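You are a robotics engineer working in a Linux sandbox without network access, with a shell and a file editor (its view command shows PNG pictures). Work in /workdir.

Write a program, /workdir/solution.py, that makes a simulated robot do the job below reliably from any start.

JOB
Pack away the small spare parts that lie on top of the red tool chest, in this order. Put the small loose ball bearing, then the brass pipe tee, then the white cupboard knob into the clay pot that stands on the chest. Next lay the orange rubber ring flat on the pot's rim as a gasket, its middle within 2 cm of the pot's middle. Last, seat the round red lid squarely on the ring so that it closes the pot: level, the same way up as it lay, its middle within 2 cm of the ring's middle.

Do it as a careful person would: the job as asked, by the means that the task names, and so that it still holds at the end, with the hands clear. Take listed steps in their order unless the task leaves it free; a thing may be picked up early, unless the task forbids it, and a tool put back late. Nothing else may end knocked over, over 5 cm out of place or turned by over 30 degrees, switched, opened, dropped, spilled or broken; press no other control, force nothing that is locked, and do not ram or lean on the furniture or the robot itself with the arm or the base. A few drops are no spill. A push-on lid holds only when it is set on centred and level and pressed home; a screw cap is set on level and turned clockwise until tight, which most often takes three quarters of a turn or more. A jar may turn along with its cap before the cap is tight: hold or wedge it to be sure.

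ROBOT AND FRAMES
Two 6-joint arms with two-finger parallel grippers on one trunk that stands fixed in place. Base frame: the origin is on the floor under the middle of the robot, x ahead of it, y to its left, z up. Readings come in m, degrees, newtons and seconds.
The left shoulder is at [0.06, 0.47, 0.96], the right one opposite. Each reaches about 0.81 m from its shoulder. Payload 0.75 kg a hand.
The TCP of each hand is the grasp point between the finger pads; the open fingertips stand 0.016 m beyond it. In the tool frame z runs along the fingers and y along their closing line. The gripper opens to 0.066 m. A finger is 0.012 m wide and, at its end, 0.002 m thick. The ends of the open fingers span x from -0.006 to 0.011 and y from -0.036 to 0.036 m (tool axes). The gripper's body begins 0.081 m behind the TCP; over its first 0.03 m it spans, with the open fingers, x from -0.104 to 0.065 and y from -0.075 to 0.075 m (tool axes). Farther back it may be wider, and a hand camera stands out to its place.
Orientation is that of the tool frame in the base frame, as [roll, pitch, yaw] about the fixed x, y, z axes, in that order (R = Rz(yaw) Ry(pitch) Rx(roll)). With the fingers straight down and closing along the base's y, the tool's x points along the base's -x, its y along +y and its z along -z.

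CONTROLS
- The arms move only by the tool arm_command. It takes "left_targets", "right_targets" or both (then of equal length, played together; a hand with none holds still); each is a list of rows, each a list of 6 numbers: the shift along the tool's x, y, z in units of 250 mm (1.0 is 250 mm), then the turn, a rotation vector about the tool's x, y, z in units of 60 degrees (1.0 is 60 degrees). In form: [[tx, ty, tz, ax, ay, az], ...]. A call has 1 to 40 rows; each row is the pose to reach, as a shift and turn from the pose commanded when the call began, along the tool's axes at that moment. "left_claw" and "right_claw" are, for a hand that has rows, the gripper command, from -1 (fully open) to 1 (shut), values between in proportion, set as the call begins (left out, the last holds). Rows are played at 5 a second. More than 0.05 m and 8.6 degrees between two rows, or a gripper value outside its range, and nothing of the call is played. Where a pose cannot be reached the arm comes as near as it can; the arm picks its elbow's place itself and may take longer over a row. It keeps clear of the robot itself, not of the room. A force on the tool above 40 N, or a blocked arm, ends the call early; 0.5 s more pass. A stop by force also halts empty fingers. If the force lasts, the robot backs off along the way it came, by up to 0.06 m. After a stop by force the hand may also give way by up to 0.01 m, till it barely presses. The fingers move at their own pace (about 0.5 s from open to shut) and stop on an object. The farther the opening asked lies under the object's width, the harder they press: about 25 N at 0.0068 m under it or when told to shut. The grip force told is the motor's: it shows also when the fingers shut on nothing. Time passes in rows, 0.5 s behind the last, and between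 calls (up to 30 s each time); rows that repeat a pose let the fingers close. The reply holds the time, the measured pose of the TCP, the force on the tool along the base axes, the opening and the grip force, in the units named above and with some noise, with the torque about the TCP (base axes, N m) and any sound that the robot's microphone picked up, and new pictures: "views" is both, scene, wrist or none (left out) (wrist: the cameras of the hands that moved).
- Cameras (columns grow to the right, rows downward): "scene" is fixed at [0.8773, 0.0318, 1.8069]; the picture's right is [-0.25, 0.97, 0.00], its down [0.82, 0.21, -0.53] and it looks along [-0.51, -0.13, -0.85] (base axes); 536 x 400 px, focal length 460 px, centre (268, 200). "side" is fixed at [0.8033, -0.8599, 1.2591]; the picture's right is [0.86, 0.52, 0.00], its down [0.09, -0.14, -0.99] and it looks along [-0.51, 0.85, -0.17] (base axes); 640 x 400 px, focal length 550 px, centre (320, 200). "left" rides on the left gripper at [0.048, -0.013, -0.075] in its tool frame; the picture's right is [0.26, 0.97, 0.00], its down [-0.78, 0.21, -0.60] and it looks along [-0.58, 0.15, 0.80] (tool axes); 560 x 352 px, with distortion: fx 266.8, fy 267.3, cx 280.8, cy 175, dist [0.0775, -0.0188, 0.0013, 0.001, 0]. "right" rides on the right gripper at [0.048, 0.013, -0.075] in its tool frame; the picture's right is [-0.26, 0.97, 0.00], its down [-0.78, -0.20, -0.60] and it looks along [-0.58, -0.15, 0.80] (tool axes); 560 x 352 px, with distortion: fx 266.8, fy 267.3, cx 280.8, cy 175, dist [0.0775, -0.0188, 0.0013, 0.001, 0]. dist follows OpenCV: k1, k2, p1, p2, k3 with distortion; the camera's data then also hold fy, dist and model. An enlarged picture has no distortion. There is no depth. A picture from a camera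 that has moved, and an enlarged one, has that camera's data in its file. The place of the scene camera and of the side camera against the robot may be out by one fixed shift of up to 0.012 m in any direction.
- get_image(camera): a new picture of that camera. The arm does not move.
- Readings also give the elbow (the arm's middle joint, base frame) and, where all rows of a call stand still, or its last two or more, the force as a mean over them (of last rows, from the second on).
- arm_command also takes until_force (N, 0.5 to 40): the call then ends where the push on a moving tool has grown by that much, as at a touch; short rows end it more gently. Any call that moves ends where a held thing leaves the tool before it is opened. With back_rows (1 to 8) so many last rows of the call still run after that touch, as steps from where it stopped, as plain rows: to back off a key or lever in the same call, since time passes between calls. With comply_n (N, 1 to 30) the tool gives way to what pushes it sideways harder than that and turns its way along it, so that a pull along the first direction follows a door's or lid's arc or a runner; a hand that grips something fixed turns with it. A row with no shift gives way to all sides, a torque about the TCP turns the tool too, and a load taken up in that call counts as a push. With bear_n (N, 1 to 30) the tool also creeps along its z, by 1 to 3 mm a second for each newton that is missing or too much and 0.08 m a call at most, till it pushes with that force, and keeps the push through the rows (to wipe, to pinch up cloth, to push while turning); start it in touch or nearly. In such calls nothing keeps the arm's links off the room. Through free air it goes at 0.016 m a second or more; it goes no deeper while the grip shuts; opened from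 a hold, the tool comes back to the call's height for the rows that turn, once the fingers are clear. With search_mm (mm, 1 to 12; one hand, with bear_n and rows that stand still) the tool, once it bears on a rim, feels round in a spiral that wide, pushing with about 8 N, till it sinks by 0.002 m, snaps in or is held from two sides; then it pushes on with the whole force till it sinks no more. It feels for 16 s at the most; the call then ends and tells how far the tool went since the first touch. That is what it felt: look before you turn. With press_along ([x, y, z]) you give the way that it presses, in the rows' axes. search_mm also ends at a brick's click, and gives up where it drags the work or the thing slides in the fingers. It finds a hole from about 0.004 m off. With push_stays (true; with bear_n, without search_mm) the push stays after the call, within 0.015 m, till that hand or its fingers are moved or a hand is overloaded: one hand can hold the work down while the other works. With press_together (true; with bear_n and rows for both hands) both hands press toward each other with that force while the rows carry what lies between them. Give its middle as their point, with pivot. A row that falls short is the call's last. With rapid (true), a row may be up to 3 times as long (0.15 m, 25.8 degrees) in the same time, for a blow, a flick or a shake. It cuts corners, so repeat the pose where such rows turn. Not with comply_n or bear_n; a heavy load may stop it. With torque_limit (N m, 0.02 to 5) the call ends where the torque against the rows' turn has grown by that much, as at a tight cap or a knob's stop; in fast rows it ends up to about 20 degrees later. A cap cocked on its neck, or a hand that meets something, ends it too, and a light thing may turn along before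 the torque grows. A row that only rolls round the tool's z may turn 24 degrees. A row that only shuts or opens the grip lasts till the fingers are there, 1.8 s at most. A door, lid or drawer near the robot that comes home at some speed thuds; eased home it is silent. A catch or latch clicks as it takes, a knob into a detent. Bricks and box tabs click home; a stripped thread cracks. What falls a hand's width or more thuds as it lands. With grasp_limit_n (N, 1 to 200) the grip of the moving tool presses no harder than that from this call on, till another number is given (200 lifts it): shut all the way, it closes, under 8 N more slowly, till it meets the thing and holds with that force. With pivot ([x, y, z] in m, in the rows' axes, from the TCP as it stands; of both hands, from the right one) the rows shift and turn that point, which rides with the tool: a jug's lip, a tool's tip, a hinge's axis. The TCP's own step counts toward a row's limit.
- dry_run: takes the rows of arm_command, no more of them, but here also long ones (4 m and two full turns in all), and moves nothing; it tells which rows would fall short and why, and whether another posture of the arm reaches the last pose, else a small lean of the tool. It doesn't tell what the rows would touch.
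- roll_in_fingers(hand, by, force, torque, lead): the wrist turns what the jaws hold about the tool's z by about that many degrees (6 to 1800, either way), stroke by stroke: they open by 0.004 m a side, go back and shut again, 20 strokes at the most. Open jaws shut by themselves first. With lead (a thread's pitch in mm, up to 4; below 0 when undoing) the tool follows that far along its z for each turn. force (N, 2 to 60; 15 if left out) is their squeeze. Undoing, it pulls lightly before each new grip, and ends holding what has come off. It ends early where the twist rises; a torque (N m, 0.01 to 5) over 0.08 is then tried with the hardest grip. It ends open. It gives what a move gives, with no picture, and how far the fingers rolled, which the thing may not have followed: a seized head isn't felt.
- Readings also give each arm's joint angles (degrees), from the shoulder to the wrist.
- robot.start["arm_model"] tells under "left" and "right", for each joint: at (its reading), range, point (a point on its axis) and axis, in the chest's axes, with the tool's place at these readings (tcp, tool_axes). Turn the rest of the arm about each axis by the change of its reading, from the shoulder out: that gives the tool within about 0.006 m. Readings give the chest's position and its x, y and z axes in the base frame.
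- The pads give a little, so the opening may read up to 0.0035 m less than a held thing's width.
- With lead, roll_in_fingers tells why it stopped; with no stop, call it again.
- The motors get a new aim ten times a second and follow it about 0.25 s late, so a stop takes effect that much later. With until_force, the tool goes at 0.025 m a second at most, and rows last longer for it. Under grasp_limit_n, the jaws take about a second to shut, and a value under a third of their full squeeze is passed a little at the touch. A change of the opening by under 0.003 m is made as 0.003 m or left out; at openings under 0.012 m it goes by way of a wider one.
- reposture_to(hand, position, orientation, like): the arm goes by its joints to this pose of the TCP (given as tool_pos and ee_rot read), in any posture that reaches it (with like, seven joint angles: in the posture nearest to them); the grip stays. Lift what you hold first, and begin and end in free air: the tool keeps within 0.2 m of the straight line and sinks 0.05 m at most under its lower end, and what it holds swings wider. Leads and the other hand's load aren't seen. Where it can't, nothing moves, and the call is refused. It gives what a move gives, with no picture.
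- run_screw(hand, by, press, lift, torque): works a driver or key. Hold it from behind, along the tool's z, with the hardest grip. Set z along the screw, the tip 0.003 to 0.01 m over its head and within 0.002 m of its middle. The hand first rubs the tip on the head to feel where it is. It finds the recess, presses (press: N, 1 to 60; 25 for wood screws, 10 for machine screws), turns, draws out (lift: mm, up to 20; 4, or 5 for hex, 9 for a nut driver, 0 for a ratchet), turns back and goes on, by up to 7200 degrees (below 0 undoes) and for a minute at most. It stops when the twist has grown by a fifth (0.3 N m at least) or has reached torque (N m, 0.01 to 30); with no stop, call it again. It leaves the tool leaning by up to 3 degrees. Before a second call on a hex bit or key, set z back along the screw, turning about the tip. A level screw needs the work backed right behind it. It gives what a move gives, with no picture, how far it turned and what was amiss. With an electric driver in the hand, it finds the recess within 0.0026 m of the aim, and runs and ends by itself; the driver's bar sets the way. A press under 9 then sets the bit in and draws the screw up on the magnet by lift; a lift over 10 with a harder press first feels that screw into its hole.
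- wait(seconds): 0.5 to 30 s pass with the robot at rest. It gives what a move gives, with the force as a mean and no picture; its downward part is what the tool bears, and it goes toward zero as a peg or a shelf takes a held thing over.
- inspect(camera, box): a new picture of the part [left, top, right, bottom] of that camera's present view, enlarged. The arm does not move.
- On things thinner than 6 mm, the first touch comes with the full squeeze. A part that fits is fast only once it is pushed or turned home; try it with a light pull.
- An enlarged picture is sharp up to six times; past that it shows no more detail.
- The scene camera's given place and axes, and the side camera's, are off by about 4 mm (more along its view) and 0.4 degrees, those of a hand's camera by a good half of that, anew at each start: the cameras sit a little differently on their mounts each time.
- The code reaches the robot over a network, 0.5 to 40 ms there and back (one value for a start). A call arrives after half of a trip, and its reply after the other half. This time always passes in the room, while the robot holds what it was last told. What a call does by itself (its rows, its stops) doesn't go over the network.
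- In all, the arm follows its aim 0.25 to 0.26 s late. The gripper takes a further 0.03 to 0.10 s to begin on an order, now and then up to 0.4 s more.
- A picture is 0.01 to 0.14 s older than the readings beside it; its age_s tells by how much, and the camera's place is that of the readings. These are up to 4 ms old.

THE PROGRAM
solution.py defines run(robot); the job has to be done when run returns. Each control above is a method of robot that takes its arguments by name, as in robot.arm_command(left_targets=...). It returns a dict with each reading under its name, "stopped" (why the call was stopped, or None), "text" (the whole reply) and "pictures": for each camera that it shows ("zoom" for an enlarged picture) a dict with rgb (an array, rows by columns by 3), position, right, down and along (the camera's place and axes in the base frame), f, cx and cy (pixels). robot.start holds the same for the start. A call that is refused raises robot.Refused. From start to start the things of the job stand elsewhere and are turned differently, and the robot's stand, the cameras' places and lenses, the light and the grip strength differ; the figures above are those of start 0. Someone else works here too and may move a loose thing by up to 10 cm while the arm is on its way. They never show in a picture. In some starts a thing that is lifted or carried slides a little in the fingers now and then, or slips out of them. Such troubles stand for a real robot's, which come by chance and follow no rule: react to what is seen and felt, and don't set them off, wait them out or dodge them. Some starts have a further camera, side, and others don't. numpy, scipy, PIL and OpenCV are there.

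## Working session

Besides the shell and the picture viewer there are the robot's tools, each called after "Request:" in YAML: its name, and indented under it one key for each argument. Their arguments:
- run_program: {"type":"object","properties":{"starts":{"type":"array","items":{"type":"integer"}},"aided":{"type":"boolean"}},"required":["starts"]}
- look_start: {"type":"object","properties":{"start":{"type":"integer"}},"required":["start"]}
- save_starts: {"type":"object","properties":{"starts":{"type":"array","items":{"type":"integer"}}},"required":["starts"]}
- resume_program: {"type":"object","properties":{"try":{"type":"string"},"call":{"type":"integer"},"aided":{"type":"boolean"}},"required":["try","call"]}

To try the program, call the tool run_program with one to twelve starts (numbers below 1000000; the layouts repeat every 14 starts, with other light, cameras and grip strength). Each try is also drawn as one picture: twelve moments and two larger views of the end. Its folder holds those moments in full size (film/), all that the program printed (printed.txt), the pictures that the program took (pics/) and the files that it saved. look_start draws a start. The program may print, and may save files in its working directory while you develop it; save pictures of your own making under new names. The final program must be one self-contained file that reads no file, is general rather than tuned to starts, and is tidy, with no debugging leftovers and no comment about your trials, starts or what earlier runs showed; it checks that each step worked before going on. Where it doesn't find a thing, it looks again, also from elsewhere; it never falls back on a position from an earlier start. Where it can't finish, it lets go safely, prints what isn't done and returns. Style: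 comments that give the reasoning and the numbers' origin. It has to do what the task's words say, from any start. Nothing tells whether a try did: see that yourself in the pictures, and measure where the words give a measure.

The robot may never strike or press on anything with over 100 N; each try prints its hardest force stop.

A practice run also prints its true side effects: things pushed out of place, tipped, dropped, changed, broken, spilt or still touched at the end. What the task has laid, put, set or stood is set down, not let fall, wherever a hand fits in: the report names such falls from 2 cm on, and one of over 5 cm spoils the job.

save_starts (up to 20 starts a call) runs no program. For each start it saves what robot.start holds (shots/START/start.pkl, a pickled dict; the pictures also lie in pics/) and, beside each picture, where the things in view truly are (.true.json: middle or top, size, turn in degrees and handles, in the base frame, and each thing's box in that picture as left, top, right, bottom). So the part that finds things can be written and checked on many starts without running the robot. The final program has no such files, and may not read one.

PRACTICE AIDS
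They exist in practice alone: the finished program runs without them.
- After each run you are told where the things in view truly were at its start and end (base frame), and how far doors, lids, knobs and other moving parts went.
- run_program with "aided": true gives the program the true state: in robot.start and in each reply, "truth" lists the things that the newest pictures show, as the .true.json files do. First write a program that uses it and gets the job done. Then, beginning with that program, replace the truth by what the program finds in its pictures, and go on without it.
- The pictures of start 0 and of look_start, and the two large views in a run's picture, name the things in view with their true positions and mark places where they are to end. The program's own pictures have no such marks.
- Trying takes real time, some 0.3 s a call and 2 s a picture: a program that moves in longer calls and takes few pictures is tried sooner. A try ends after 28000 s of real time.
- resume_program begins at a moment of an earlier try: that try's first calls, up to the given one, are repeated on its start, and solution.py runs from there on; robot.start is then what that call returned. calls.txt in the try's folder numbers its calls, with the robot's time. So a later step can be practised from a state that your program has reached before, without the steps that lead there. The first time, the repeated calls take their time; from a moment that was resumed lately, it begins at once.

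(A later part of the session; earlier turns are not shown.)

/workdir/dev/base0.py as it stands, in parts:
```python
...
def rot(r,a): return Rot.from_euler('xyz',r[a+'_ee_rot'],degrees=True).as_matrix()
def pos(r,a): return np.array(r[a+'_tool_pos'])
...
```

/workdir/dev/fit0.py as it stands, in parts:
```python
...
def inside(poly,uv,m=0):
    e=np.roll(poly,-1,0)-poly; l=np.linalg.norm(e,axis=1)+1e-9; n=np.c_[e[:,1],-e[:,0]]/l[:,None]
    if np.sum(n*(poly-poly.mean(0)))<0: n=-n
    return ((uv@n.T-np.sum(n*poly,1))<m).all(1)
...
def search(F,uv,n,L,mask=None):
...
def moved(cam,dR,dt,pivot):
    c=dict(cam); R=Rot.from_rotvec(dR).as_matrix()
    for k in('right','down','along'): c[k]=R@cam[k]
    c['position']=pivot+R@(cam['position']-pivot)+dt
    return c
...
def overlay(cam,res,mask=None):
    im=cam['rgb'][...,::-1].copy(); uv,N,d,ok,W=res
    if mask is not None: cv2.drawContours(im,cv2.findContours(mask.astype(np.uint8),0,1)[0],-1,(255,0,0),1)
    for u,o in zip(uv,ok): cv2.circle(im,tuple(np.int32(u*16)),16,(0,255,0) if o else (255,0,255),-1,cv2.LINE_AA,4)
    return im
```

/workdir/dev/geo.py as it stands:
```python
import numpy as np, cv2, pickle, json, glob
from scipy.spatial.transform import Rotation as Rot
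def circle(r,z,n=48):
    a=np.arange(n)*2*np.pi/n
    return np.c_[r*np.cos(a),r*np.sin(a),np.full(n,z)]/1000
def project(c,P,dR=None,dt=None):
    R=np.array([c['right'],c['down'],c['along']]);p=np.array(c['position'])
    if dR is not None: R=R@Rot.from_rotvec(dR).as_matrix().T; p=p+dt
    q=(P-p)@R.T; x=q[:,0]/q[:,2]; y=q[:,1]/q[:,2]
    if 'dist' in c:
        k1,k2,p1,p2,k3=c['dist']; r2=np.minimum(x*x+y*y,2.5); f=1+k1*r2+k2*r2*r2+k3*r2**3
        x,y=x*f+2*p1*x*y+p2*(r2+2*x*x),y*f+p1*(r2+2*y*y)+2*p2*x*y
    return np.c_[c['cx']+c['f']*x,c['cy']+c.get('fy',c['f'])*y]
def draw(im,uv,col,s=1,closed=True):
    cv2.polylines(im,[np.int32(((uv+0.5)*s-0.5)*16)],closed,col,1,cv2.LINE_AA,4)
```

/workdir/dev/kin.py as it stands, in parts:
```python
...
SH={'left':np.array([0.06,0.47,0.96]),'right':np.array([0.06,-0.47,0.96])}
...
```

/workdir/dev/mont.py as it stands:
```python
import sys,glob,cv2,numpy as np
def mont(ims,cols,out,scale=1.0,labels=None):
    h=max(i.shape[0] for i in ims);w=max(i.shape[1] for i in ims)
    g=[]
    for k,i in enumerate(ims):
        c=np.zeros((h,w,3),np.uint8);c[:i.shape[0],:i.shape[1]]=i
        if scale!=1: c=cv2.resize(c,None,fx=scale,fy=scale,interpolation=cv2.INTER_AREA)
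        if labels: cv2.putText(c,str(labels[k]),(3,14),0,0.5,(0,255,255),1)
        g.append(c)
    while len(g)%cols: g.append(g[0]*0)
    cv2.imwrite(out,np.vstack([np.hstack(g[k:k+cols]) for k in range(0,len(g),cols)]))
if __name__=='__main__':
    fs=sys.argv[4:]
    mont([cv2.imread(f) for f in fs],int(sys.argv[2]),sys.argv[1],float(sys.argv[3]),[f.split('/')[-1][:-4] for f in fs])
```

View /tmp/a.png

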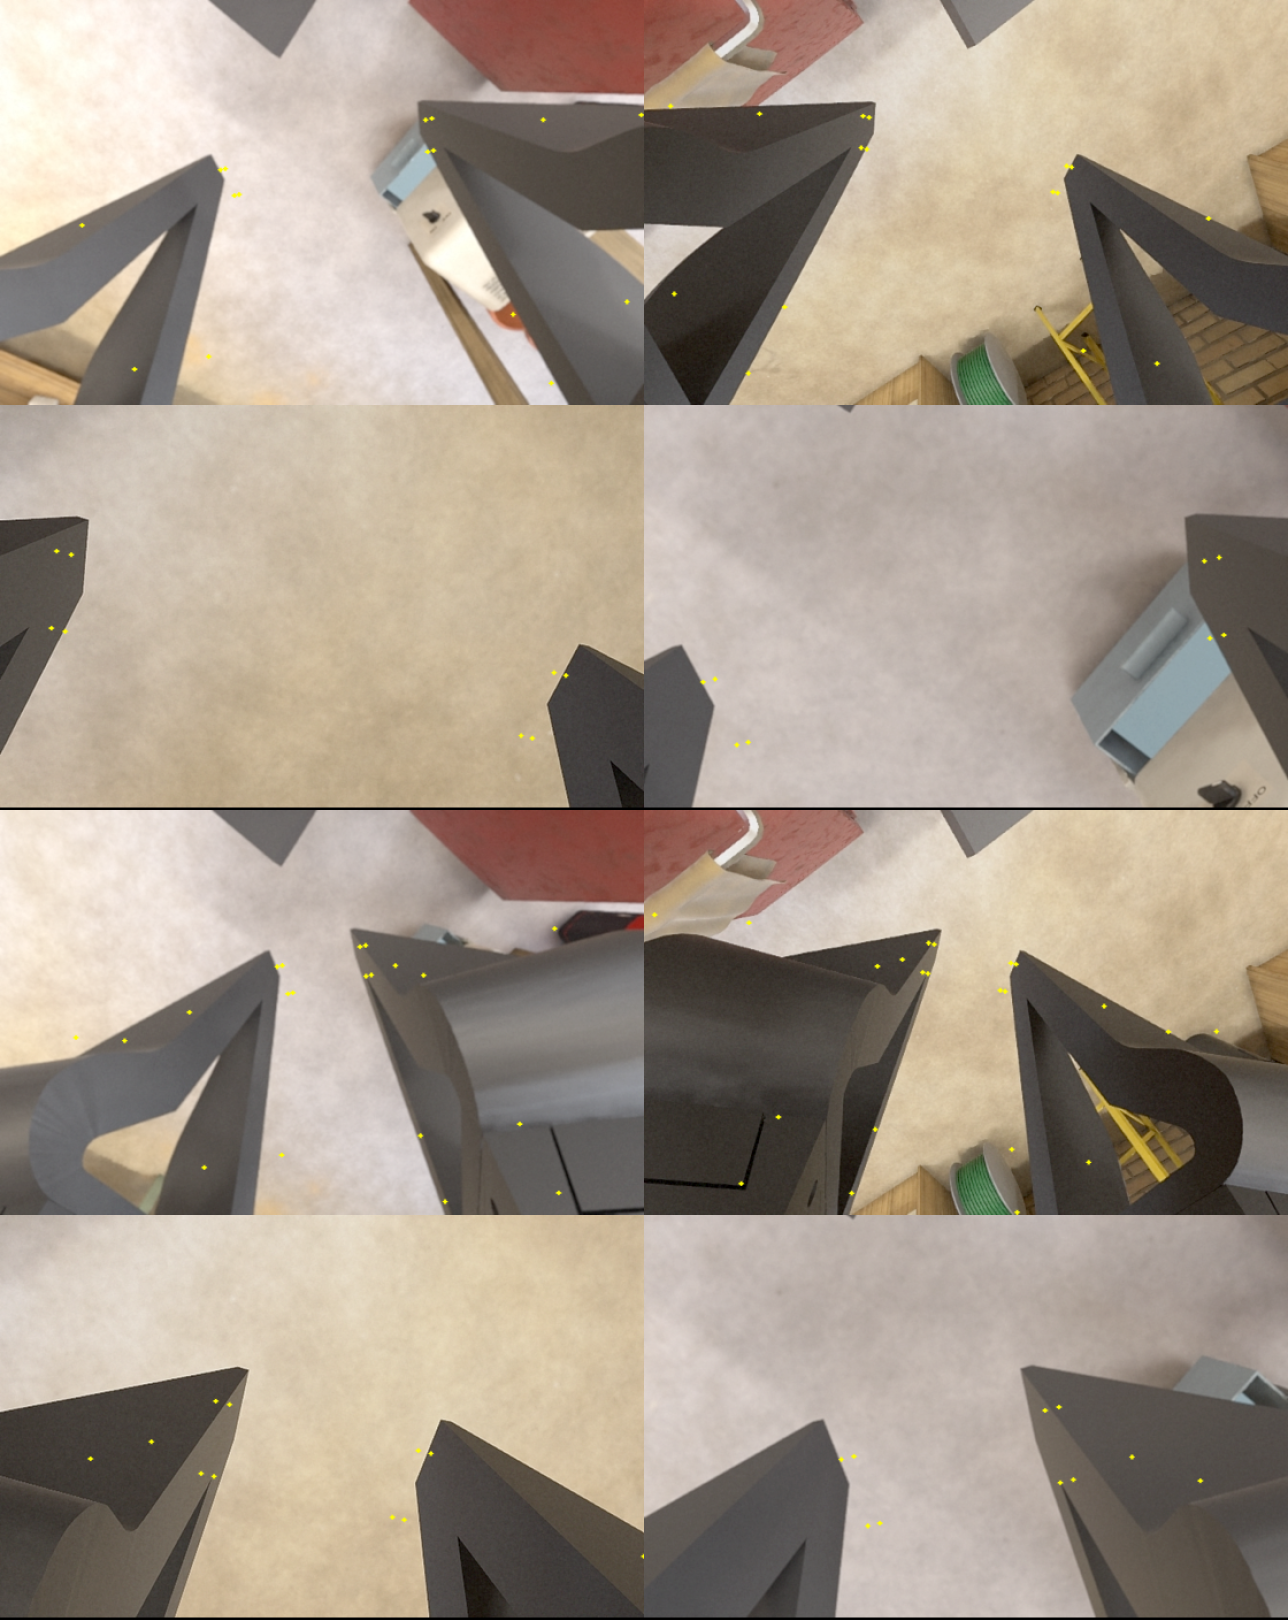

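```bash
cd /workdir; cat > /tmp/f5.py <<'E'
import sys; sys.path.insert(0,'dev')
from fit0 import *; from mont import mont; from kin import *; from base0 import pos,rot
np.set_printoptions(suppress=True,linewidth=200,precision=2)
V=[];mi=0
for st in range(20,26):
    L=pickle.load(open(f'runs/005_start{st}/log.pkl','rb'))
    for a in SH:
        for e in L[1:]:
            r=e[1]
            if e[0]=='arm_command' and a in r['pictures']:
                cam=dict(r['pictures'][a]); p,R=pos(r,a),rot(r,a)
                for k in('right','down','along'): cam[k]=R.T@cam[k]
                cam['position']=R.T@(cam['position']-p)
                V.append((mi,cam,r[a+'_finger_gap'],-cv2.GaussianBlur(cam['rgb'].astype(np.float32).mean(2),(0,0),0.7)*2))
        print(st,a,cam['position']*1000,cam['along'].round(4)*100,cam['f'],cam['cx'],cam['cy'])
        mi+=1
#     ztip xa xb yi yo | at 45: xa xb yi yo | bump: x z r yi yo
g0=np.array([16,-1,9,0,1.5, -17,22,4.5,24, 18,-44,11,6,27.])
def parts(g,gap):
    out=[]
    for s in(-1,1):
        A=[[x,y,g[0]] for x in g[1:3] for y in g[3:5]]+[[x,y,-30] for x in g[5:7] for y in g[7:9]]
        B=[[g[9]+g[11]*np.cos(t),y,g[10]+g[11]*np.sin(t)] for t in np.radians([-60,-30,0,30,60,90]) for y in g[12:14]]+[[x,y,-30] for x in g[5:7] for y in g[7:9]]+[[g[5]-6,y,-48] for y in g[12:14]]
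        for P in(A,B):
            P=np.array(P)/1000; P[:,1]=s*(P[:,1]+gap/2); out.append(P)
    return out
def samples(cam,PP):
    out=[];polys=[]
    for P in PP:
        uv=project(cam,P); h=cv2.convexHull(uv.astype(np.float32),returnPoints=False)[:,0]; polys.append(uv[h]); S=[]
        for a,b in zip(h,np.roll(h,-1)):
            e=uv[b]-uv[a]; l=np.linalg.norm(e)
            if l<6: continue
            n=np.array([e[1],-e[0]])/l; n*=np.sign(n@(uv[a]-uv[h].mean(0)))
            for t in (np.arange(int(l/6))+.5)/int(l/6): S.append((a,b,t,*n))
        out.append(np.array(S))
    res=[]
    for k,S in enumerate(out):
        P=PP[k]; X=P[S[:,0].astype(int)]*(1-S[:,2:3])+P[S[:,1].astype(int)]*S[:,2:3]; uv=project(cam,X)
        keep=(uv[:,0]>5)&(uv[:,0]<555)&(uv[:,1]>5)&(uv[:,1]<300)
        for j,po in enumerate(polys):
            if j!=k: keep&=~inside(po,uv,3)
        res.append(S[keep])
    return res
def pts(PP,S): return np.vstack([P[s[:,0].astype(int)]*(1-s[:,2:3])+P[s[:,1].astype(int)]*s[:,2:3] for P,s in zip(PP,S)])
x=np.r_[g0,np.zeros(6*mi)]; x0=x.copy(); sig=np.r_[0.3,[5]*13,np.tile([.004]*3+[2]*3,mi)]
def camof(x,m,cam): v=x[14+6*m:20+6*m]; return moved(cam,v[:3],v[3:]/1000,cam['position'])
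for L in (20,20,14,10,8,6,4,4,3,3,3):
    H=np.diag(1/sig**2); b=(x0-x)/sig**2; ims=[]; E=[]
    for m,cam,gap,F in V:
        c=camof(x,m,cam); PP=parts(x,gap); S=samples(c,PP); N=np.vstack([s[:,3:] for s in S]); uv=project(c,pts(PP,S)); d,ok=search(F,uv,N,L)
        J=np.zeros((len(d),len(x)))
        for i in list(range(14))+list(range(14+6*m,20+6*m)):
            y=x.copy(); y[i]+=sig[i]*1e-3; J[:,i]=np.sum((project(camof(y,m,cam),pts(parts(y,gap),S))-uv)*N,1)/(sig[i]*1e-3)
        w=ok/(1+(d/(L/3))**2)/4; H+=J.T@(J*w[:,None]); b+=J.T@(w*d); ims.append(overlay(cam,(uv,N,d,ok,0))); E+=list(d[ok])
    x=x+np.linalg.solve(H,b)
print(x[:14],np.median(np.abs(E)),np.sqrt(np.diag(np.linalg.inv(H)))[:14]); M=x[14:].reshape(-1,6); print(np.c_[np.degrees(M[:,:3]),M[:,3:]])
mont(ims[20:24]+ims[25:30],3,'/tmp/a.png',0.9)
E
python3 /tmp/f5.py
```

```text
20 left [ 48.03 -12.53 -75.42] [-57.73  15.2   80.22] 266.8 280.8 175.0
20 right [ 47.74  13.23 -74.5 ] [-57.81 -15.22  80.17] 266.8 280.8 175.0
21 left [ 47.72 -12.84 -75.52] [-57.87  15.14  80.14] 266.8 280.8 175.0
21 right [ 48.1   11.96 -74.14] [-57.78 -15.18  80.19] 266.8 280.8 175.0
22 left [ 47.82 -13.37 -75.67] [-57.43  15.31  80.41] 266.8 280.8 175.0
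22 right [ 48.46  12.85 -74.28] [-57.7 -15.5  80.2] 266.8 280.8 175.0
23 left [ 47.6  -13.28 -75.37] [-57.81  15.17  80.17] 266.8 280.8 175.0
23 right [ 48.62  12.63 -74.16] [-57.75 -15.18  80.22] 266.8 280.8 175.0
24 left [ 48.02 -12.85 -75.4 ] [-57.68  15.29  80.25] 266.8 280.8 175.0
24 right [ 48.1   13.29 -74.85] [-57.66 -15.33  80.25] 266.8 280.8 175.0
25 left [ 48.25 -13.15 -75.54] [-57.57  15.27  80.33] 266.8 280.8 175.0
25 right [ 47.89  13.4  -74.58] [-57.77 -15.31  80.18] 266.8 280.8 175.0
[ 17.09  -0.68   9.36  -0.13   1.48 -18.46  18.09   4.83  24.1   18.27 -49.19  10.58   7.    24.91] 0.33674492686986923 [0.23 0.58 0.58 0.05 0.3  0.59 0.57 0.07 0.21 0.59 0.27 0.13 0.08 0.12]
[[-0.23  0.08 -0.09  4.44 -0.67 -1.26]
 [-0.09  0.11  0.28 -1.48 -0.56  2.95]
 [-0.26 -0.04  0.21 -2.55 -1.01  5.52]
 [-0.2   0.19  0.07 -0.78  1.41  0.91]
 [ 0.04  0.02  0.23 -1.29 -1.12  1.64]
 [-0.14 -0.03 -0.07 -2.77  1.66  2.45]
 [-0.16  0.    0.06 -0.04  0.73  3.53]
 [ 0.13 -0.09  0.21 -1.69 -0.91  4.68]
 [-0.33 -0.12  0.02  2.16  0.83 -0.65]
 [ 0.   -0.12  0.04 -0.11 -0.51 -1.19]
 [-0.34  0.01  0.12  3.44  2.79 -1.72]
 [-0.   -0.05  0.1   1.39 -0.42 -0.3 ]]
```

View /tmp/a.png

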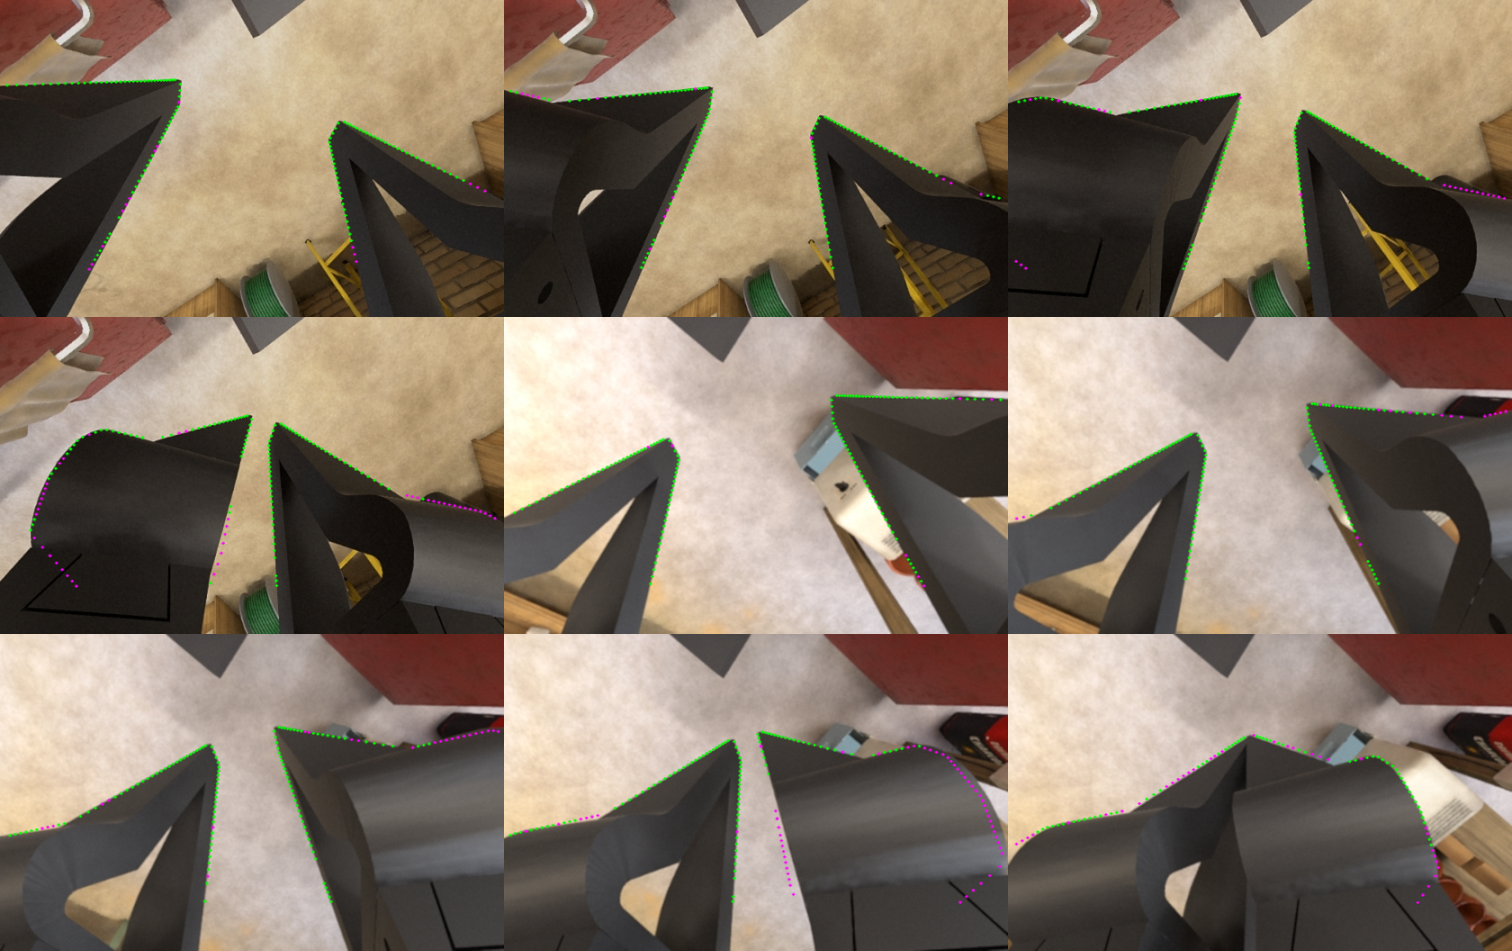

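```bash
cd /workdir; cat > /tmp/f6.py <<'E'
import sys; sys.path.insert(0,'dev')
from fit0 import *; from mont import mont
ims=[]
for f in sorted(glob.glob('runs/00[34]*/log.pkl')):
    L=pickle.load(open(f,'rb'))
    for e in L[1:7]:
        im=e[1]['pictures']['zoom']['rgb'][:,68:468,::-1]; ims.append(cv2.resize(im,(150,150),interpolation=cv2.INTER_AREA))
mont(ims,12,'/tmp/a.png')
rows={}
for st in range(20):
    s=pickle.load(open(f'shots/{st}/start.pkl','rb')); T={t['name']:t for t in json.load(open(f'shots/{st}/pics/000_scene.true.json'))['things']}
    im=s['pictures']['scene']['rgb']; hsv=cv2.cvtColor(im.astype(np.float32)/255,cv2.COLOR_RGB2HSV)
    for n,t in T.items():
        if 'drawer' in n: continue
        l,tp,r,b=t['box']; c=hsv[max(tp,0):b,max(l,0):r].reshape(-1,3).copy(); c[:,0]=(c[:,0]+60)%360-60
        ch=c[:,1]*c[:,2]; k=ch>0.5*np.percentile(ch,90) if n!='cupboard knob' else c[:,2]>np.percentile(c[:,2],60)
        rows.setdefault(n,[]).append(np.r_[np.percentile(c[k,0],[10,50,90]),np.percentile(c[k,1],[10,50]),np.percentile(c[k,2],[10,50])])
np.set_printoptions(suppress=True,precision=2,linewidth=200)
for n,r in rows.items(): print(n,'min',np.min(r,0),'max',np.max(r,0))
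E
python3 /tmp/f6.py | sed 's/  */ /g'
```

```text
Traceback (most recent call last):
  File "/tmp/f6.py", line 17, in <module>
    rows.setdefault(n,[]).append(np.r_[np.percentile(c[k,0],[10,50,90]),np.percentile(c[k,1],[10,50]),np.percentile(c[k,2],[10,50])])
                                       ~~~~~~~~~~~~~^^^^^^^^^^^^^^^^^^^
IndexError: index -1 is out of bounds for axis 0 with size 0
```

View /tmp/a.png

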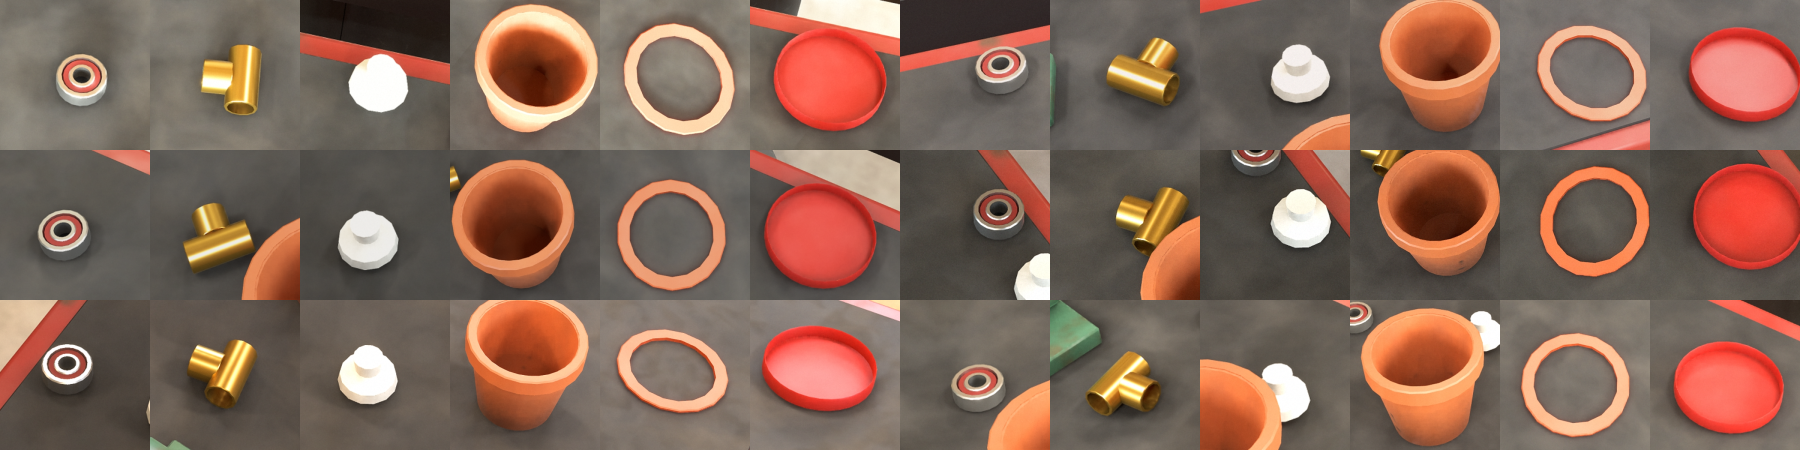

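```bash
cd /workdir; sed -i "s/c\[:,2\]>np.percentile(c\[:,2\],60)/c[:,2]>=np.percentile(c[:,2],60)/" /tmp/f6.py; python3 /tmp/f6.py | sed 's/  */ /g'
```

```text
ball bearing min [-14.12 -6.1 0. 0.05 0.1 0.25 0.45] max [22.86 30. 37.36 0.29 0.46 0.65 0.83]
clay pot min [15.16 17.67 18.86 0.34 0.52 0.31 0.51] max [18.1 24.04 38.33 0.62 0.79 0.62 0.96]
pipe tee min [19.41 34.97 38.27 0.24 0.44 0.29 0.51] max [40.43 45.21 60. 0.52 0.74 0.53 0.87]
cupboard knob min [ 0. 30. 37.53 0. 0. 0.77 0.78] max [192. 200. 210. 0.09 0.12 1. 1. ]
rubber jar ring min [12.72 14.92 15.64 0.33 0.41 0.49 0.75] max [21.89 31.96 36.63 0.65 0.72 0.76 1. ]
spare jar lid min [1.66 2.46 3.11 0.43 0.58 0.45 0.64] max [4.78 7.55 8.92 0.73 0.79 0.86 1. ]
bearing block min [ 7.73 66.67 98.3 0.16 0.23 0.24 0.31] max [ 81. 133.04 153.85 0.22 0.27 0.48 0.65]
```

```bash
cd /workdir; cat > dev/p1_base.py <<'E'
"""Put the bearing, the tee and the knob into the clay pot; close it with the ring and the lid.

The arms' readings are off by degrees and the cameras' places by millimetres, while the lid
overlaps the ring by 2 mm. So every picture is fitted with the outlines of the things, and one
Kalman filter draws from these fits where the things are and how arms and cameras are off.
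All motion is planned in that corrected frame. Units are metres and radians; shapes are in mm.
"""
from dataclasses import dataclass, field

import cv2
import numpy as np
from scipy.ndimage import map_coordinates
from scipy.spatial.transform import Rotation

MM = 1e-3
DEG = np.pi / 180
UP = np.array([0.0, 0.0, 1.0])

# The chest's top, measured in enlarged pictures: a dark mat inside a red border.
TOP = 0.898
MAT_SIZE = np.array([0.410, 0.639])
BORDER = 0.014


class Trouble(Exception):
    """The present attempt has failed; another one may work."""


class GiveUp(Exception):
    """The job cannot be finished."""


# ---------------------------------------------------------------- geometry

def turn_x(a):
    c, s = np.cos(a), np.sin(a)
    return np.array([[1.0, 0, 0], [0, c, -s], [0, s, c]])


def turn_y(a):
    c, s = np.cos(a), np.sin(a)
    return np.array([[c, 0, s], [0, 1.0, 0], [-s, 0, c]])


def turn_z(a):
    c, s = np.cos(a), np.sin(a)
    return np.array([[c, -s, 0], [s, c, 0], [0, 0, 1.0]])


def turn(vector):
    return cv2.Rodrigues(np.array(vector, float))[0]


def turn_vector(matrix):
    return Rotation.from_matrix(matrix).as_rotvec()


def wrap(angle):
    return (angle + np.pi) % (2 * np.pi) - np.pi


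def norm(vector, axis=None):
    return np.linalg.norm(vector, axis=axis)


@dataclass
class Pose:
    """A frame: its origin p and its axes, the columns of R."""
    p: np.ndarray
    R: np.ndarray

    def __call__(self, points):
        return points @ self.R.T + self.p

    def __mul__(self, other):
        return Pose(self(other.p), self.R @ other.R)

    def inverse(self):
        return Pose(-self.R.T @ self.p, self.R.T)

    def shifted(self, shift):
        return Pose(self.p + shift, self.R)

    def nudged(self, error):
        """Shifted by error[:3] and turned about its own origin by error[3:]."""
        return Pose(self.p + error[:3], turn(error[3:]) @ self.R)

    def toward(self, other, part):
        return Pose(self.p + part * (other.p - self.p),
                    turn(part * turn_vector(other.R @ self.R.T)) @ self.R)


BASE = Pose(np.zeros(3), np.eye(3))


def free_twists(axes, origin):
    """Rows (velocity at the base's origin, spin) for three shifts and three turns about origin."""
    return np.block([[axes.T, np.zeros((3, 3))], [np.cross(origin, axes.T), axes.T]])


# ---------------------------------------------------------------- the arms' geometry

# From the task's text and robot.start["arm_model"].
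SHOULDERS = {"left": np.array([0.06, 0.47, 0.96]), "right": np.array([0.06, -0.47, 0.96])}
UPPER_ARM, FOREARM, HAND_LENGTH = 0.3059, 0.300, 0.1998
TOOL_AXES = np.array([[0, 0, 1.0], [0, 1, 0], [-1, 0, 0]])
FULL_GAP = 0.066

# Joints as counted here: waist, shoulder (down from level), elbow (from straight), forearm
# roll, wrist bend, hand roll. The limits keep well inside the true ones, and 19 degrees from
# the stretched elbow, where the arm no longer follows a pose.
JOINT_LOW = np.array([-120, -125, 19, -80, 15, -150]) * DEG
JOINT_HIGH = np.array([120, -12, 150, 80, 119, 150]) * DEG


def forward(side, q):
    """The tool's pose, the joints' axes and a point on each axis."""
    waist = turn_z(q[0])
    upper = waist @ turn_y(q[1])
    fore = upper @ turn_y(q[2])
    rolled = fore @ turn_x(q[3])
    hand = rolled @ turn_y(q[4]) @ turn_x(q[5])
    shoulder = SHOULDERS[side]
    elbow = shoulder + UPPER_ARM * upper[:, 0]
    wrist = elbow + FOREARM * fore[:, 0]
    axes = np.array([UP, upper[:, 1], fore[:, 1], fore[:, 0], rolled[:, 1], hand[:, 0]])
    points = np.array([shoulder, shoulder, elbow, wrist, wrist, wrist])
    return Pose(wrist + HAND_LENGTH * hand[:, 0], hand @ TOOL_AXES), axes, points


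def inverse(side, tool):
    """Joints for a tool pose, elbow up; out of reach the elbow comes out straight."""
    wrist = tool.p - HAND_LENGTH * tool.R[:, 2] - SHOULDERS[side]
    cos = (wrist @ wrist - UPPER_ARM ** 2 - FOREARM ** 2) / (2 * UPPER_ARM * FOREARM)
    elbow = np.arccos(min(max(cos, -1), 1))
    waist = np.arctan2(wrist[1], wrist[0])
    shoulder = -(np.arctan2(wrist[2], np.hypot(wrist[0], wrist[1]))
                 + np.arctan2(FOREARM * np.sin(elbow), UPPER_ARM + FOREARM * np.cos(elbow)))
    rest = (turn_z(waist) @ turn_y(shoulder + elbow)).T @ tool.R @ TOOL_AXES.T
    return np.array([waist, shoulder, elbow, np.arctan2(rest[1, 0], -rest[2, 0]),
                     np.arccos(min(max(rest[0, 0], -1), 1)), np.arctan2(rest[0, 1], rest[0, 2])])


def hand_axes(heading, tilt):
    """Fingers down, leaning by tilt toward heading. The closing line stays level."""
    return turn_z(heading) @ turn_y(-tilt) @ np.diag([-1.0, 1, -1])


def heading_from(side, point):
    return np.arctan2(point[1] - SHOULDERS[side][1], point[0] - SHOULDERS[side][0])


# A finger as the hand's camera shows it (tool axes, mm, y counted from its inner tip): a wedge
# whose end lies 4 mm off the tool's axis, and a rounded block behind it.
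WEDGE_END = np.array([[x, y, 16] for x in (-1.0, 9.1) for y in (-0.1, 1.5)])
WEDGE_ROOT = np.array([[x, y, -31.2] for x in (-18.8, 17.8) for y in (4.8, 24.1)])
FINGER_BLOCK = np.array(
    [[18 + 10.6 * np.cos(a), y, -50.4 + 10.6 * np.sin(a)]
     for a in np.arange(-60, 91, 30) * DEG for y in (6, 28)]
    + [[-27, y, -48] for y in (6, 28)] + WEDGE_ROOT.tolist())
TIP = np.array([4.0, 0, 16]) * MM


def both_fingers(points, gap):
    one = points * MM + [0, gap / 2, 0]
    return [one, one * [1, -1, 1]]


def finger_hulls(gap):
    return both_fingers(np.vstack([WEDGE_END, WEDGE_ROOT]), gap) + both_fingers(FINGER_BLOCK, gap)


def grid(xs, ys, z):
    return np.array([[x, y, z] for x in xs for y in ys], float)


# Points on the hand for clearance tests. The body's spans are the task's: the fingers' rail,
# the camera and the housing opposite it.
FINGER_SKIN = np.vstack(
    [WEDGE_END + t * (WEDGE_ROOT - WEDGE_END) for t in np.linspace(0, 1, 13)]
    + [[[x, y + t * dy, 16 - 47.2 * t]] for t in np.linspace(0, 1, 7)
       for x, y, dy in ((4 - 4.5 * t, 1.5, 22.6), (4 - 4.5 * t, -0.1, 4.9))]
    + [FINGER_BLOCK, grid((-20, 0, 20), (7, 28), -65)])
BODY_SKIN = MM * np.vstack([grid((-22, 0, 22), np.linspace(-75, 75, 11), -81),
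                            grid((36, 52, 68), (-26, -9, 9, 26), -68),
                            grid((-104, -84, -63, -42), (-26, 0, 26), -85)])


def hand_skin(gap):
    return np.vstack(both_fingers(FINGER_SKIN, gap) + [BODY_SKIN])


# ---------------------------------------------------------------- the things' shapes

def circle(radius, z, n=32):
    a = np.arange(n) * 2 * np.pi / n
    return MM * np.column_stack([radius * np.cos(a), radius * np.sin(a), np.full(n, z)])


def lathe(*profile, n=32):
    """A convex solid of revolution through the given (radius, height) pairs."""
    return np.vstack([circle(radius, z, n) for radius, z in profile])


def lying(radius, start, end, axis, centre):
    """A cylinder along x (axis 0) or y (axis 1)."""
    points = lathe((radius, start), (radius, end), n=20)
    return points[:, [2, 0, 1] if axis == 0 else [0, 2, 1]] + MM * np.array(centre)


@dataclass
class Figure:
    """A union of convex point sets, perhaps with a round hole (its upper and lower circle)."""
    hulls: list
    hole: tuple = None
    through: bool = True


# Mixes of red, green and blue that are higher on a thing than on what lies around it.
WARM, RED, GREEN, DARK = (2, 0, -1), (2, -3, 1), (-3, 4, -1), (-0.7, -0.7, -0.7)


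@dataclass(eq=False)
class Kind:
    name: str
    body: Figure            # what it hides in a picture
    colour: str
    mix: tuple
    posts: list             # upright cylinders round it, to keep clear of: x, y, radius, height
    mark: Figure = None     # the part that shows the colour, where that isn't the whole body
    yaws: list = field(default_factory=lambda: [0.0])
    width: float = 0.0      # between the fingers


# All sizes were measured in enlarged pictures; each origin is the middle of the thing's foot.
POT_HEIGHT, POT_MOUTH, POT_FLOOR, POT_FLOOR_RADIUS = 0.072, 0.0345, 0.005, 0.0235
RING_HEIGHT = 0.003
POT = Kind("clay pot",
           Figure([lathe((41.4, 60), (41.4, 71), (40.5, 72)), lathe((26.6, 0), (35.7, 60))],
                  (circle(35, 72, 40), circle(34.2, 67, 40)), through=False),
           "orange", WARM, [(0, 0, 42, 72)])
RING = Kind("rubber ring",
            Figure([lathe((39.8, 0), (39.8, 3))], (circle(31, 3, 40), circle(31, 0, 40))),
            "orange", WARM, [(0, 0, 40, 3)], width=0.009)
LID = Kind("red lid", Figure([lathe((33.7, 0), (33.7, 10))]),
           "red", RED, [(0, 0, 34, 10)], width=0.001)
# The bearing's steel mirrors the mat, so it is known by its red seal.
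BEARING = Kind("ball bearing", Figure([lathe((13.3, 0), (13.3, 10), n=24)]),
               "red", RED, [(0, 0, 13, 10)], width=0.026,
               mark=Figure([lathe((10.4, 9.6), n=24)], (circle(7, 9.6, 20), circle(7, 9.5, 20))))
TEE = Kind("pipe tee",
           Figure([lying(9, -17, 17, 0, (0, -6.5, 9)), lying(9, -6.5, 15.5, 1, (0, 0, 9))]),
           "gold", WARM, [(-9, -6.5, 11, 18), (9, -6.5, 11, 18), (0, 7, 11, 18)],
           yaws=list(np.arange(0, 360, 15) * DEG))
KNOB = Kind("cupboard knob",
            Figure([lathe((11, 0), (15.5, 4.5), (15, 9.5), (7, 14), n=20),
                    lathe((7, 14), (8, 24), n=20)]),
            "white", WARM, [(0, 0, 16, 12), (0, 0, 8, 24)], width=0.015)
BLOCK = Kind("bearing block",
             Figure([MM * np.vstack([grid((-55, 55), (-20, 20), z) for z in (0, 12)]),
                     lying(30, -15, 15, 1, (0, 0, 34))]),
             "green", GREEN, [(-15, 0, 23, 62), (15, 0, 23, 62), (0, 0, 18, 75),
                              (-38, 0, 27, 13), (38, 0, 27, 13)],
             yaws=list(np.arange(0, 180, 10) * DEG))
E
cat > dev/p2_vision.py <<'E'


# ---------------------------------------------------------------- pictures

class Lens:
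    """A camera at a pose (x right, y down, z along) with a picture's intrinsics."""

    def __init__(self, pose, picture):
        self.pose = pose
        self.focal = np.array([picture["f"], picture.get("fy", picture["f"])])
        self.centre = np.array([picture["cx"], picture["cy"]])
        self.dist = picture.get("dist")
        self.size = np.array(picture["rgb"].shape[1::-1])

    def depth(self, points):
        return (points - self.pose.p) @ self.pose.R[:, 2]

    def project(self, points):
        local = (points - self.pose.p) @ self.pose.R
        xy = local[..., :2] / np.maximum(local[..., 2:], 0.004)
        if self.dist is not None:
            k1, k2, p1, p2, k3 = self.dist
            # The polynomial holds only within the picture; beyond it, it is kept constant.
            x, y = np.clip(xy[..., 0], -1.3, 1.3), np.clip(xy[..., 1], -0.9, 0.9)
            r2 = x * x + y * y
            xy = (xy * (1 + r2 * (k1 + r2 * (k2 + r2 * k3)))[..., None]
                  + np.stack([2 * p1 * x * y + p2 * (r2 + 2 * x * x),
                              p1 * (r2 + 2 * y * y) + 2 * p2 * x * y], -1))
        return self.centre + self.focal * xy

    def on_level(self, pixel, near):
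        """The point at near's height that shows at pixel (Newton steps from near)."""
        point = np.array(near, float)
        for _ in range(4):
            uv = self.project(point + MM * np.array([[0, 0, 0], [1, 0, 0], [0, 1, 0]]))
            point[:2] += MM * np.linalg.lstsq((uv[1:] - uv[0]).T, pixel - uv[0], rcond=None)[0]
        return point

    def shows(self, pixels, margin=3):
        return np.all((pixels > margin) & (pixels < self.size - 1 - margin), axis=-1)


def hull_of(pixels):
    return cv2.convexHull(pixels.astype(np.float32), returnPoints=False)[:, 0]


def outward_normals(polygon):
    edges = np.roll(polygon, -1, 0) - polygon
    normals = edges[:, ::-1] * [1, -1] / (norm(edges, 1)[:, None] + 1e-9)
    return normals * np.sign(np.sum(normals * (polygon - polygon.mean(0))) + 1e-9)


def within(polygon, pixels, margin):
    normals = outward_normals(polygon)
    return np.all(pixels @ normals.T - np.sum(normals * polygon, 1) < margin, axis=1)


def hole_outline(figure, pose, lens):
    """A hole's visible edge: its points, the normals into it, and which lie on its upper circle."""
    upper, lower = pose(figure.hole[0]), pose(figure.hole[1])
    pixels = lens.project(upper)
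    normals = -outward_normals(pixels)
    normals = normals + np.roll(normals, 1, 0)
    normals /= norm(normals, 1)[:, None] + 1e-9
    on_upper = np.sum((pixels - lens.project(lower)) * normals, 1) > 0
    return np.where(on_upper[:, None], upper, lower), normals, on_upper


def outline(figure, pose, lens):
    """Points on a figure's outline, some 4 px apart, and the outward normals in the picture."""
    polygons, pieces = [], []
    for hull in figure.hulls:
        points = pose(hull)
        pixels = lens.project(points)
        order = hull_of(pixels)
        points, polygon = points[order], pixels[order]
        lengths = norm(np.roll(polygon, -1, 0) - polygon, 1) + 1e-9
        ends = np.concatenate([[0], np.cumsum(lengths)])
        count = int(np.clip(ends[-1] / 4, 16, 80))
        along = (np.arange(count) + 0.5) * ends[-1] / count
        i = np.searchsorted(ends, along) - 1
        t = ((along - ends[i]) / lengths[i])[:, None]
        polygons.append(polygon)
        pieces.append((points[i] * (1 - t) + np.roll(points, -1, 0)[i] * t,
                       outward_normals(polygon)[i]))
    found = []
    for k, (points, normals) in enumerate(pieces):
        free = np.ones(len(points), bool)
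        for polygon in polygons[:k] + polygons[k + 1:]:
            free &= ~within(polygon, lens.project(points), 1.5)
        found.append((points[free], normals[free]))
    if figure.hole:
        points, normals, on_upper = hole_outline(figure, pose, lens)
        sharp = on_upper | figure.through
        found.append((points[sharp], normals[sharp]))
    return np.vstack([f[0] for f in found]), np.vstack([f[1] for f in found])


def fill(mask, pixels, value=1):
    corners = np.clip(pixels[hull_of(pixels)], -4000, 4000)
    cv2.fillConvexPoly(mask, np.round(corners * 8).astype(np.int32), value, shift=3)


def silhouette(figure, pose, lens):
    mask = np.zeros(lens.size[::-1], np.uint8)
    for hull in figure.hulls:
        fill(mask, lens.project(pose(hull)))
    if figure.hole and figure.through:
        fill(mask, lens.project(hole_outline(figure, pose, lens)[0]), 0)
    return mask


def grown(mask, pixels):
    return cv2.dilate(mask, cv2.getStructuringElement(cv2.MORPH_ELLIPSE, (2 * pixels + 1,) * 2))


def ramp(value, low, high):
    return np.clip((value - low) / (high - low), 0, 1)


def find_steps(image, hidden, pixels, normals, span):
    """Along each normal, the offset of the steepest fall within span px, and whether there is one."""
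    offsets = np.arange(-span - 1.5, span + 1.6, 0.5)
    line = pixels[:, None] + offsets[None, :, None] * normals[:, None]
    where = [line[..., 1], line[..., 0]]
    values = map_coordinates(image, where, order=1, cval=np.nan)
    values[map_coordinates(hidden, where, order=0) > 0] = np.nan
    fall = np.nan_to_num(values[:, :-4] - values[:, 4:], nan=-1e3)
    offsets = offsets[2:-2]
    best = np.argmax(fall * (1 - 0.3 * (offsets / span) ** 2), 1).clip(1, len(offsets) - 2)
    before, peak, after = (fall[np.arange(len(best)), best + k] for k in (-1, 0, 1))
    # 20 levels over 2 px stand well above the grain and the mat's mottle.
    found = (peak > 20) & (np.minimum(before, after) > 0) & (peak > np.maximum(before, after) - 2)
    fine = np.clip((before - after) / np.minimum(before - 2 * peak + after, -1e-3), -1, 1)
    return offsets[best] + 0.25 * fine, found


class View:
    """One picture, with the arms' readings at that moment."""

    # Hue from and to in degrees, with room for overexposure, which turns red and orange
    # toward yellow; then the least saturation.
    HUES = {"red": (-28, 12, 0.20), "orange": (11, 42, 0.20),
            "gold": (30, 64, 0.27), "green": (75, 180, 0.11)}

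    def __init__(self, picture, source, arms):
        self.picture, self.source = picture, source
        self.given = Pose(np.array(picture["position"]),
                          np.column_stack([picture[k] for k in ("right", "down", "along")]))
        self.joints = {arm: arm.joints for arm in arms}
        self.gaps = {arm: arm.gap for arm in arms}
        self.rgb = picture["rgb"].astype(np.float32)
        self.grey = np.full(3, 90.0, np.float32)
        self._mixes, self._colours = {}, {}

    def mix(self, weights):
        if weights not in self._mixes:
            self._mixes[weights] = cv2.GaussianBlur(self.rgb @ np.float32(weights), (0, 0), 0.7)
        return self._mixes[weights]

    def balance(self, mat):
        """Take the mat, which is grey, as the measure of colour cast and brightness."""
        pixels = self.rgb[mat > 0][::7]
        pixels = pixels[np.ptp(pixels, axis=1) < 0.3 * pixels.max(1)] if len(pixels) else pixels
        if len(pixels) > 200:
            self.grey = np.median(pixels, 0)
            self._colours.clear()

    def colour(self, name):
        """How well each pixel shows that colour, from 0 to 1."""
        if name not in self._colours:
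            rgb = cv2.GaussianBlur(self.rgb, (0, 0), 0.5)
            # Clipped channels have lost their cast, so the correction fades out toward white.
            gain = (self.grey.mean() / self.grey) ** (0.7 * ramp(rgb.min(2), 250, 170))[..., None]
            hue, sat, value = cv2.split(cv2.cvtColor(np.float32(rgb * gain), cv2.COLOR_RGB2HSV))
            if name == "white":
                level = min(1.5 * self.grey.mean(), 205)
                match = ramp(sat, 0.26, 0.16) * ramp(value, level - 15, level + 15)
            else:
                low, high, least = self.HUES[name]
                hue = (hue + 90) % 360 - 90
                match = (ramp(hue, low - 2, low + 2) * ramp(hue, high + 3, high - 3)
                         * ramp(sat, least - 0.06, least + 0.06) * ramp(sat * value, 6, 14))
            self._colours[name] = np.float32(match)
        return self._colours[name]


# ---------------------------------------------------------------- what is known

class Belief:
    """One Gaussian over all small errors: of the things' poses, the cameras and the joints."""

    def __init__(self):
        self.mean, self.cov = np.zeros(0), np.zeros((0, 0))

    def add(self, sigma):
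        block = slice(len(self.mean), len(self.mean) + len(sigma))
        self.mean = np.pad(self.mean, (0, len(sigma)))
        self.cov = np.pad(self.cov, (0, len(sigma)))
        self.cov[block, block] = np.diag(np.square(sigma))
        return block

    def fade(self, block, keep, cov):
        """Keep that share of what is known of a block; the rest returns to the prior cov."""
        self.mean[block] *= keep
        self.cov[block, :] *= keep
        self.cov[:, block] *= keep
        self.cov[block, block] += (1 - keep ** 2) * cov


def spread(shift, spin):
    """Covariance of a pose from its standard deviations in mm and degrees."""
    return np.diag(np.concatenate([np.ones(3) * shift * MM, np.ones(3) * spin * DEG]) ** 2)


class FixedCamera:
    def __init__(self, name, belief):
        self.name = name
        # The task: a shift of up to 12 mm, 4 mm more, and 0.4 degrees.
        self.block = belief.add([8 * MM] * 3 + [0.4 * DEG] * 3)

    def camera(self, view, x):
        """The camera's true pose, and how each error moves it."""
        pose = view.given.nudged(x[self.block])
        twists = np.zeros((len(x), 6))
        twists[self.block] = free_twists(np.eye(3), pose.p)
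        return pose, twists


class Thing:
    """A thing with its pose in the base frame or, while it is held, in that hand's tool frame."""

    def __init__(self, kind, belief):
        self.kind, self.belief = kind, belief
        self.block = belief.add(np.zeros(6))
        self.rest = None        # None while its place is not known
        self.holder = None
        self.slack = np.zeros((6, 6))   # how far it may have moved between two pictures

    def put(self, pose, cov, slack, holder=None):
        self.rest, self.slack, self.holder = pose, slack, holder
        self.belief.fade(self.block, 0, cov)

    def lay(self, point, yaw=0.0):
        """It lies level at about that point: only x, y and the yaw are uncertain."""
        self.put(Pose(np.array(point), turn_z(yaw)), spread((10, 10, 0.3), (0.3, 0.3, 10)),
                 spread((5, 5, 0), (0, 0, 5)))

    @property
    def local(self):
        return self.rest.nudged(self.belief.mean[self.block])

    @property
    def pose(self):
        return self.holder.tool * self.local if self.holder else self.local

    def place(self, view, x):
        """Its pose at the time of a view, and how each error moves it."""
        frame, twists = BASE, np.zeros((len(x), 6))
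        if self.holder:
            frame, twists = self.holder.true_tool(view.joints[self.holder], x)
        pose = frame * self.rest.nudged(x[self.block])
        twists[self.block] = free_twists(frame.R, pose.p)
        return pose, twists

    def outline(self, pose, lens):
        return outline(self.kind.mark or self.kind.body, pose, lens)


class MatEdge(Thing):
    """A side of the mat, along its own x with the border at +y: a landmark that never moves."""

    def __init__(self, belief, pose, length):
        super().__init__(Kind("mat", Figure([]), None, WARM, []), belief)
        self.points = np.outer(np.linspace(-0.47, 0.47, 40) * length, [1, 0, 0])
        self.put(pose, spread((4, 4, 0.5), (0.1, 0.1, 0.5)), np.zeros((6, 6)))

    def outline(self, pose, lens):
        points = pose(self.points)
        points = points[lens.depth(points) > 0.03]
        pixels = lens.project(points)
        along = lens.project(points + MM * pose.R[:, 0]) - pixels
        inward = lens.project(points - MM * pose.R[:, 1]) - pixels
        normals = along[:, ::-1] * [1, -1] / (norm(along, 1)[:, None] + 1e-9)
        return points, normals * np.sign(np.sum(normals * inward, 1))[:, None]


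@dataclass
class Match:
    """How one thing's outline fits a picture."""
    thing: Thing
    pixels: np.ndarray
    jacobian: np.ndarray    # px along the normal for each error in the belief
    offsets: np.ndarray     # px from the outline to the step found in the picture
    found: np.ndarray
    sigma: np.ndarray
    visible: float          # share of the outline

    @property
    def hits(self):
        return int(np.sum(self.found & (np.abs(self.offsets) < 0.8 * self.sigma)))

    @property
    def quality(self):
        return self.hits / max(len(self.offsets), 8)


class World:
    """Keeps the belief in step with the pictures."""

    def __init__(self):
        self.belief = Belief()
        self.arms = []
        self.things = {kind: Thing(kind, self.belief)
                       for kind in (POT, BLOCK, RING, LID, KNOB, TEE, BEARING)}
        self.mat, self.edges = None, []
        # Blur and bloom make bright things look some tenths of a pixel larger.
        self.bloom = self.belief.add([0.0])

    def placed(self):
        return [thing for thing in self.things.values() if thing.rest is not None]

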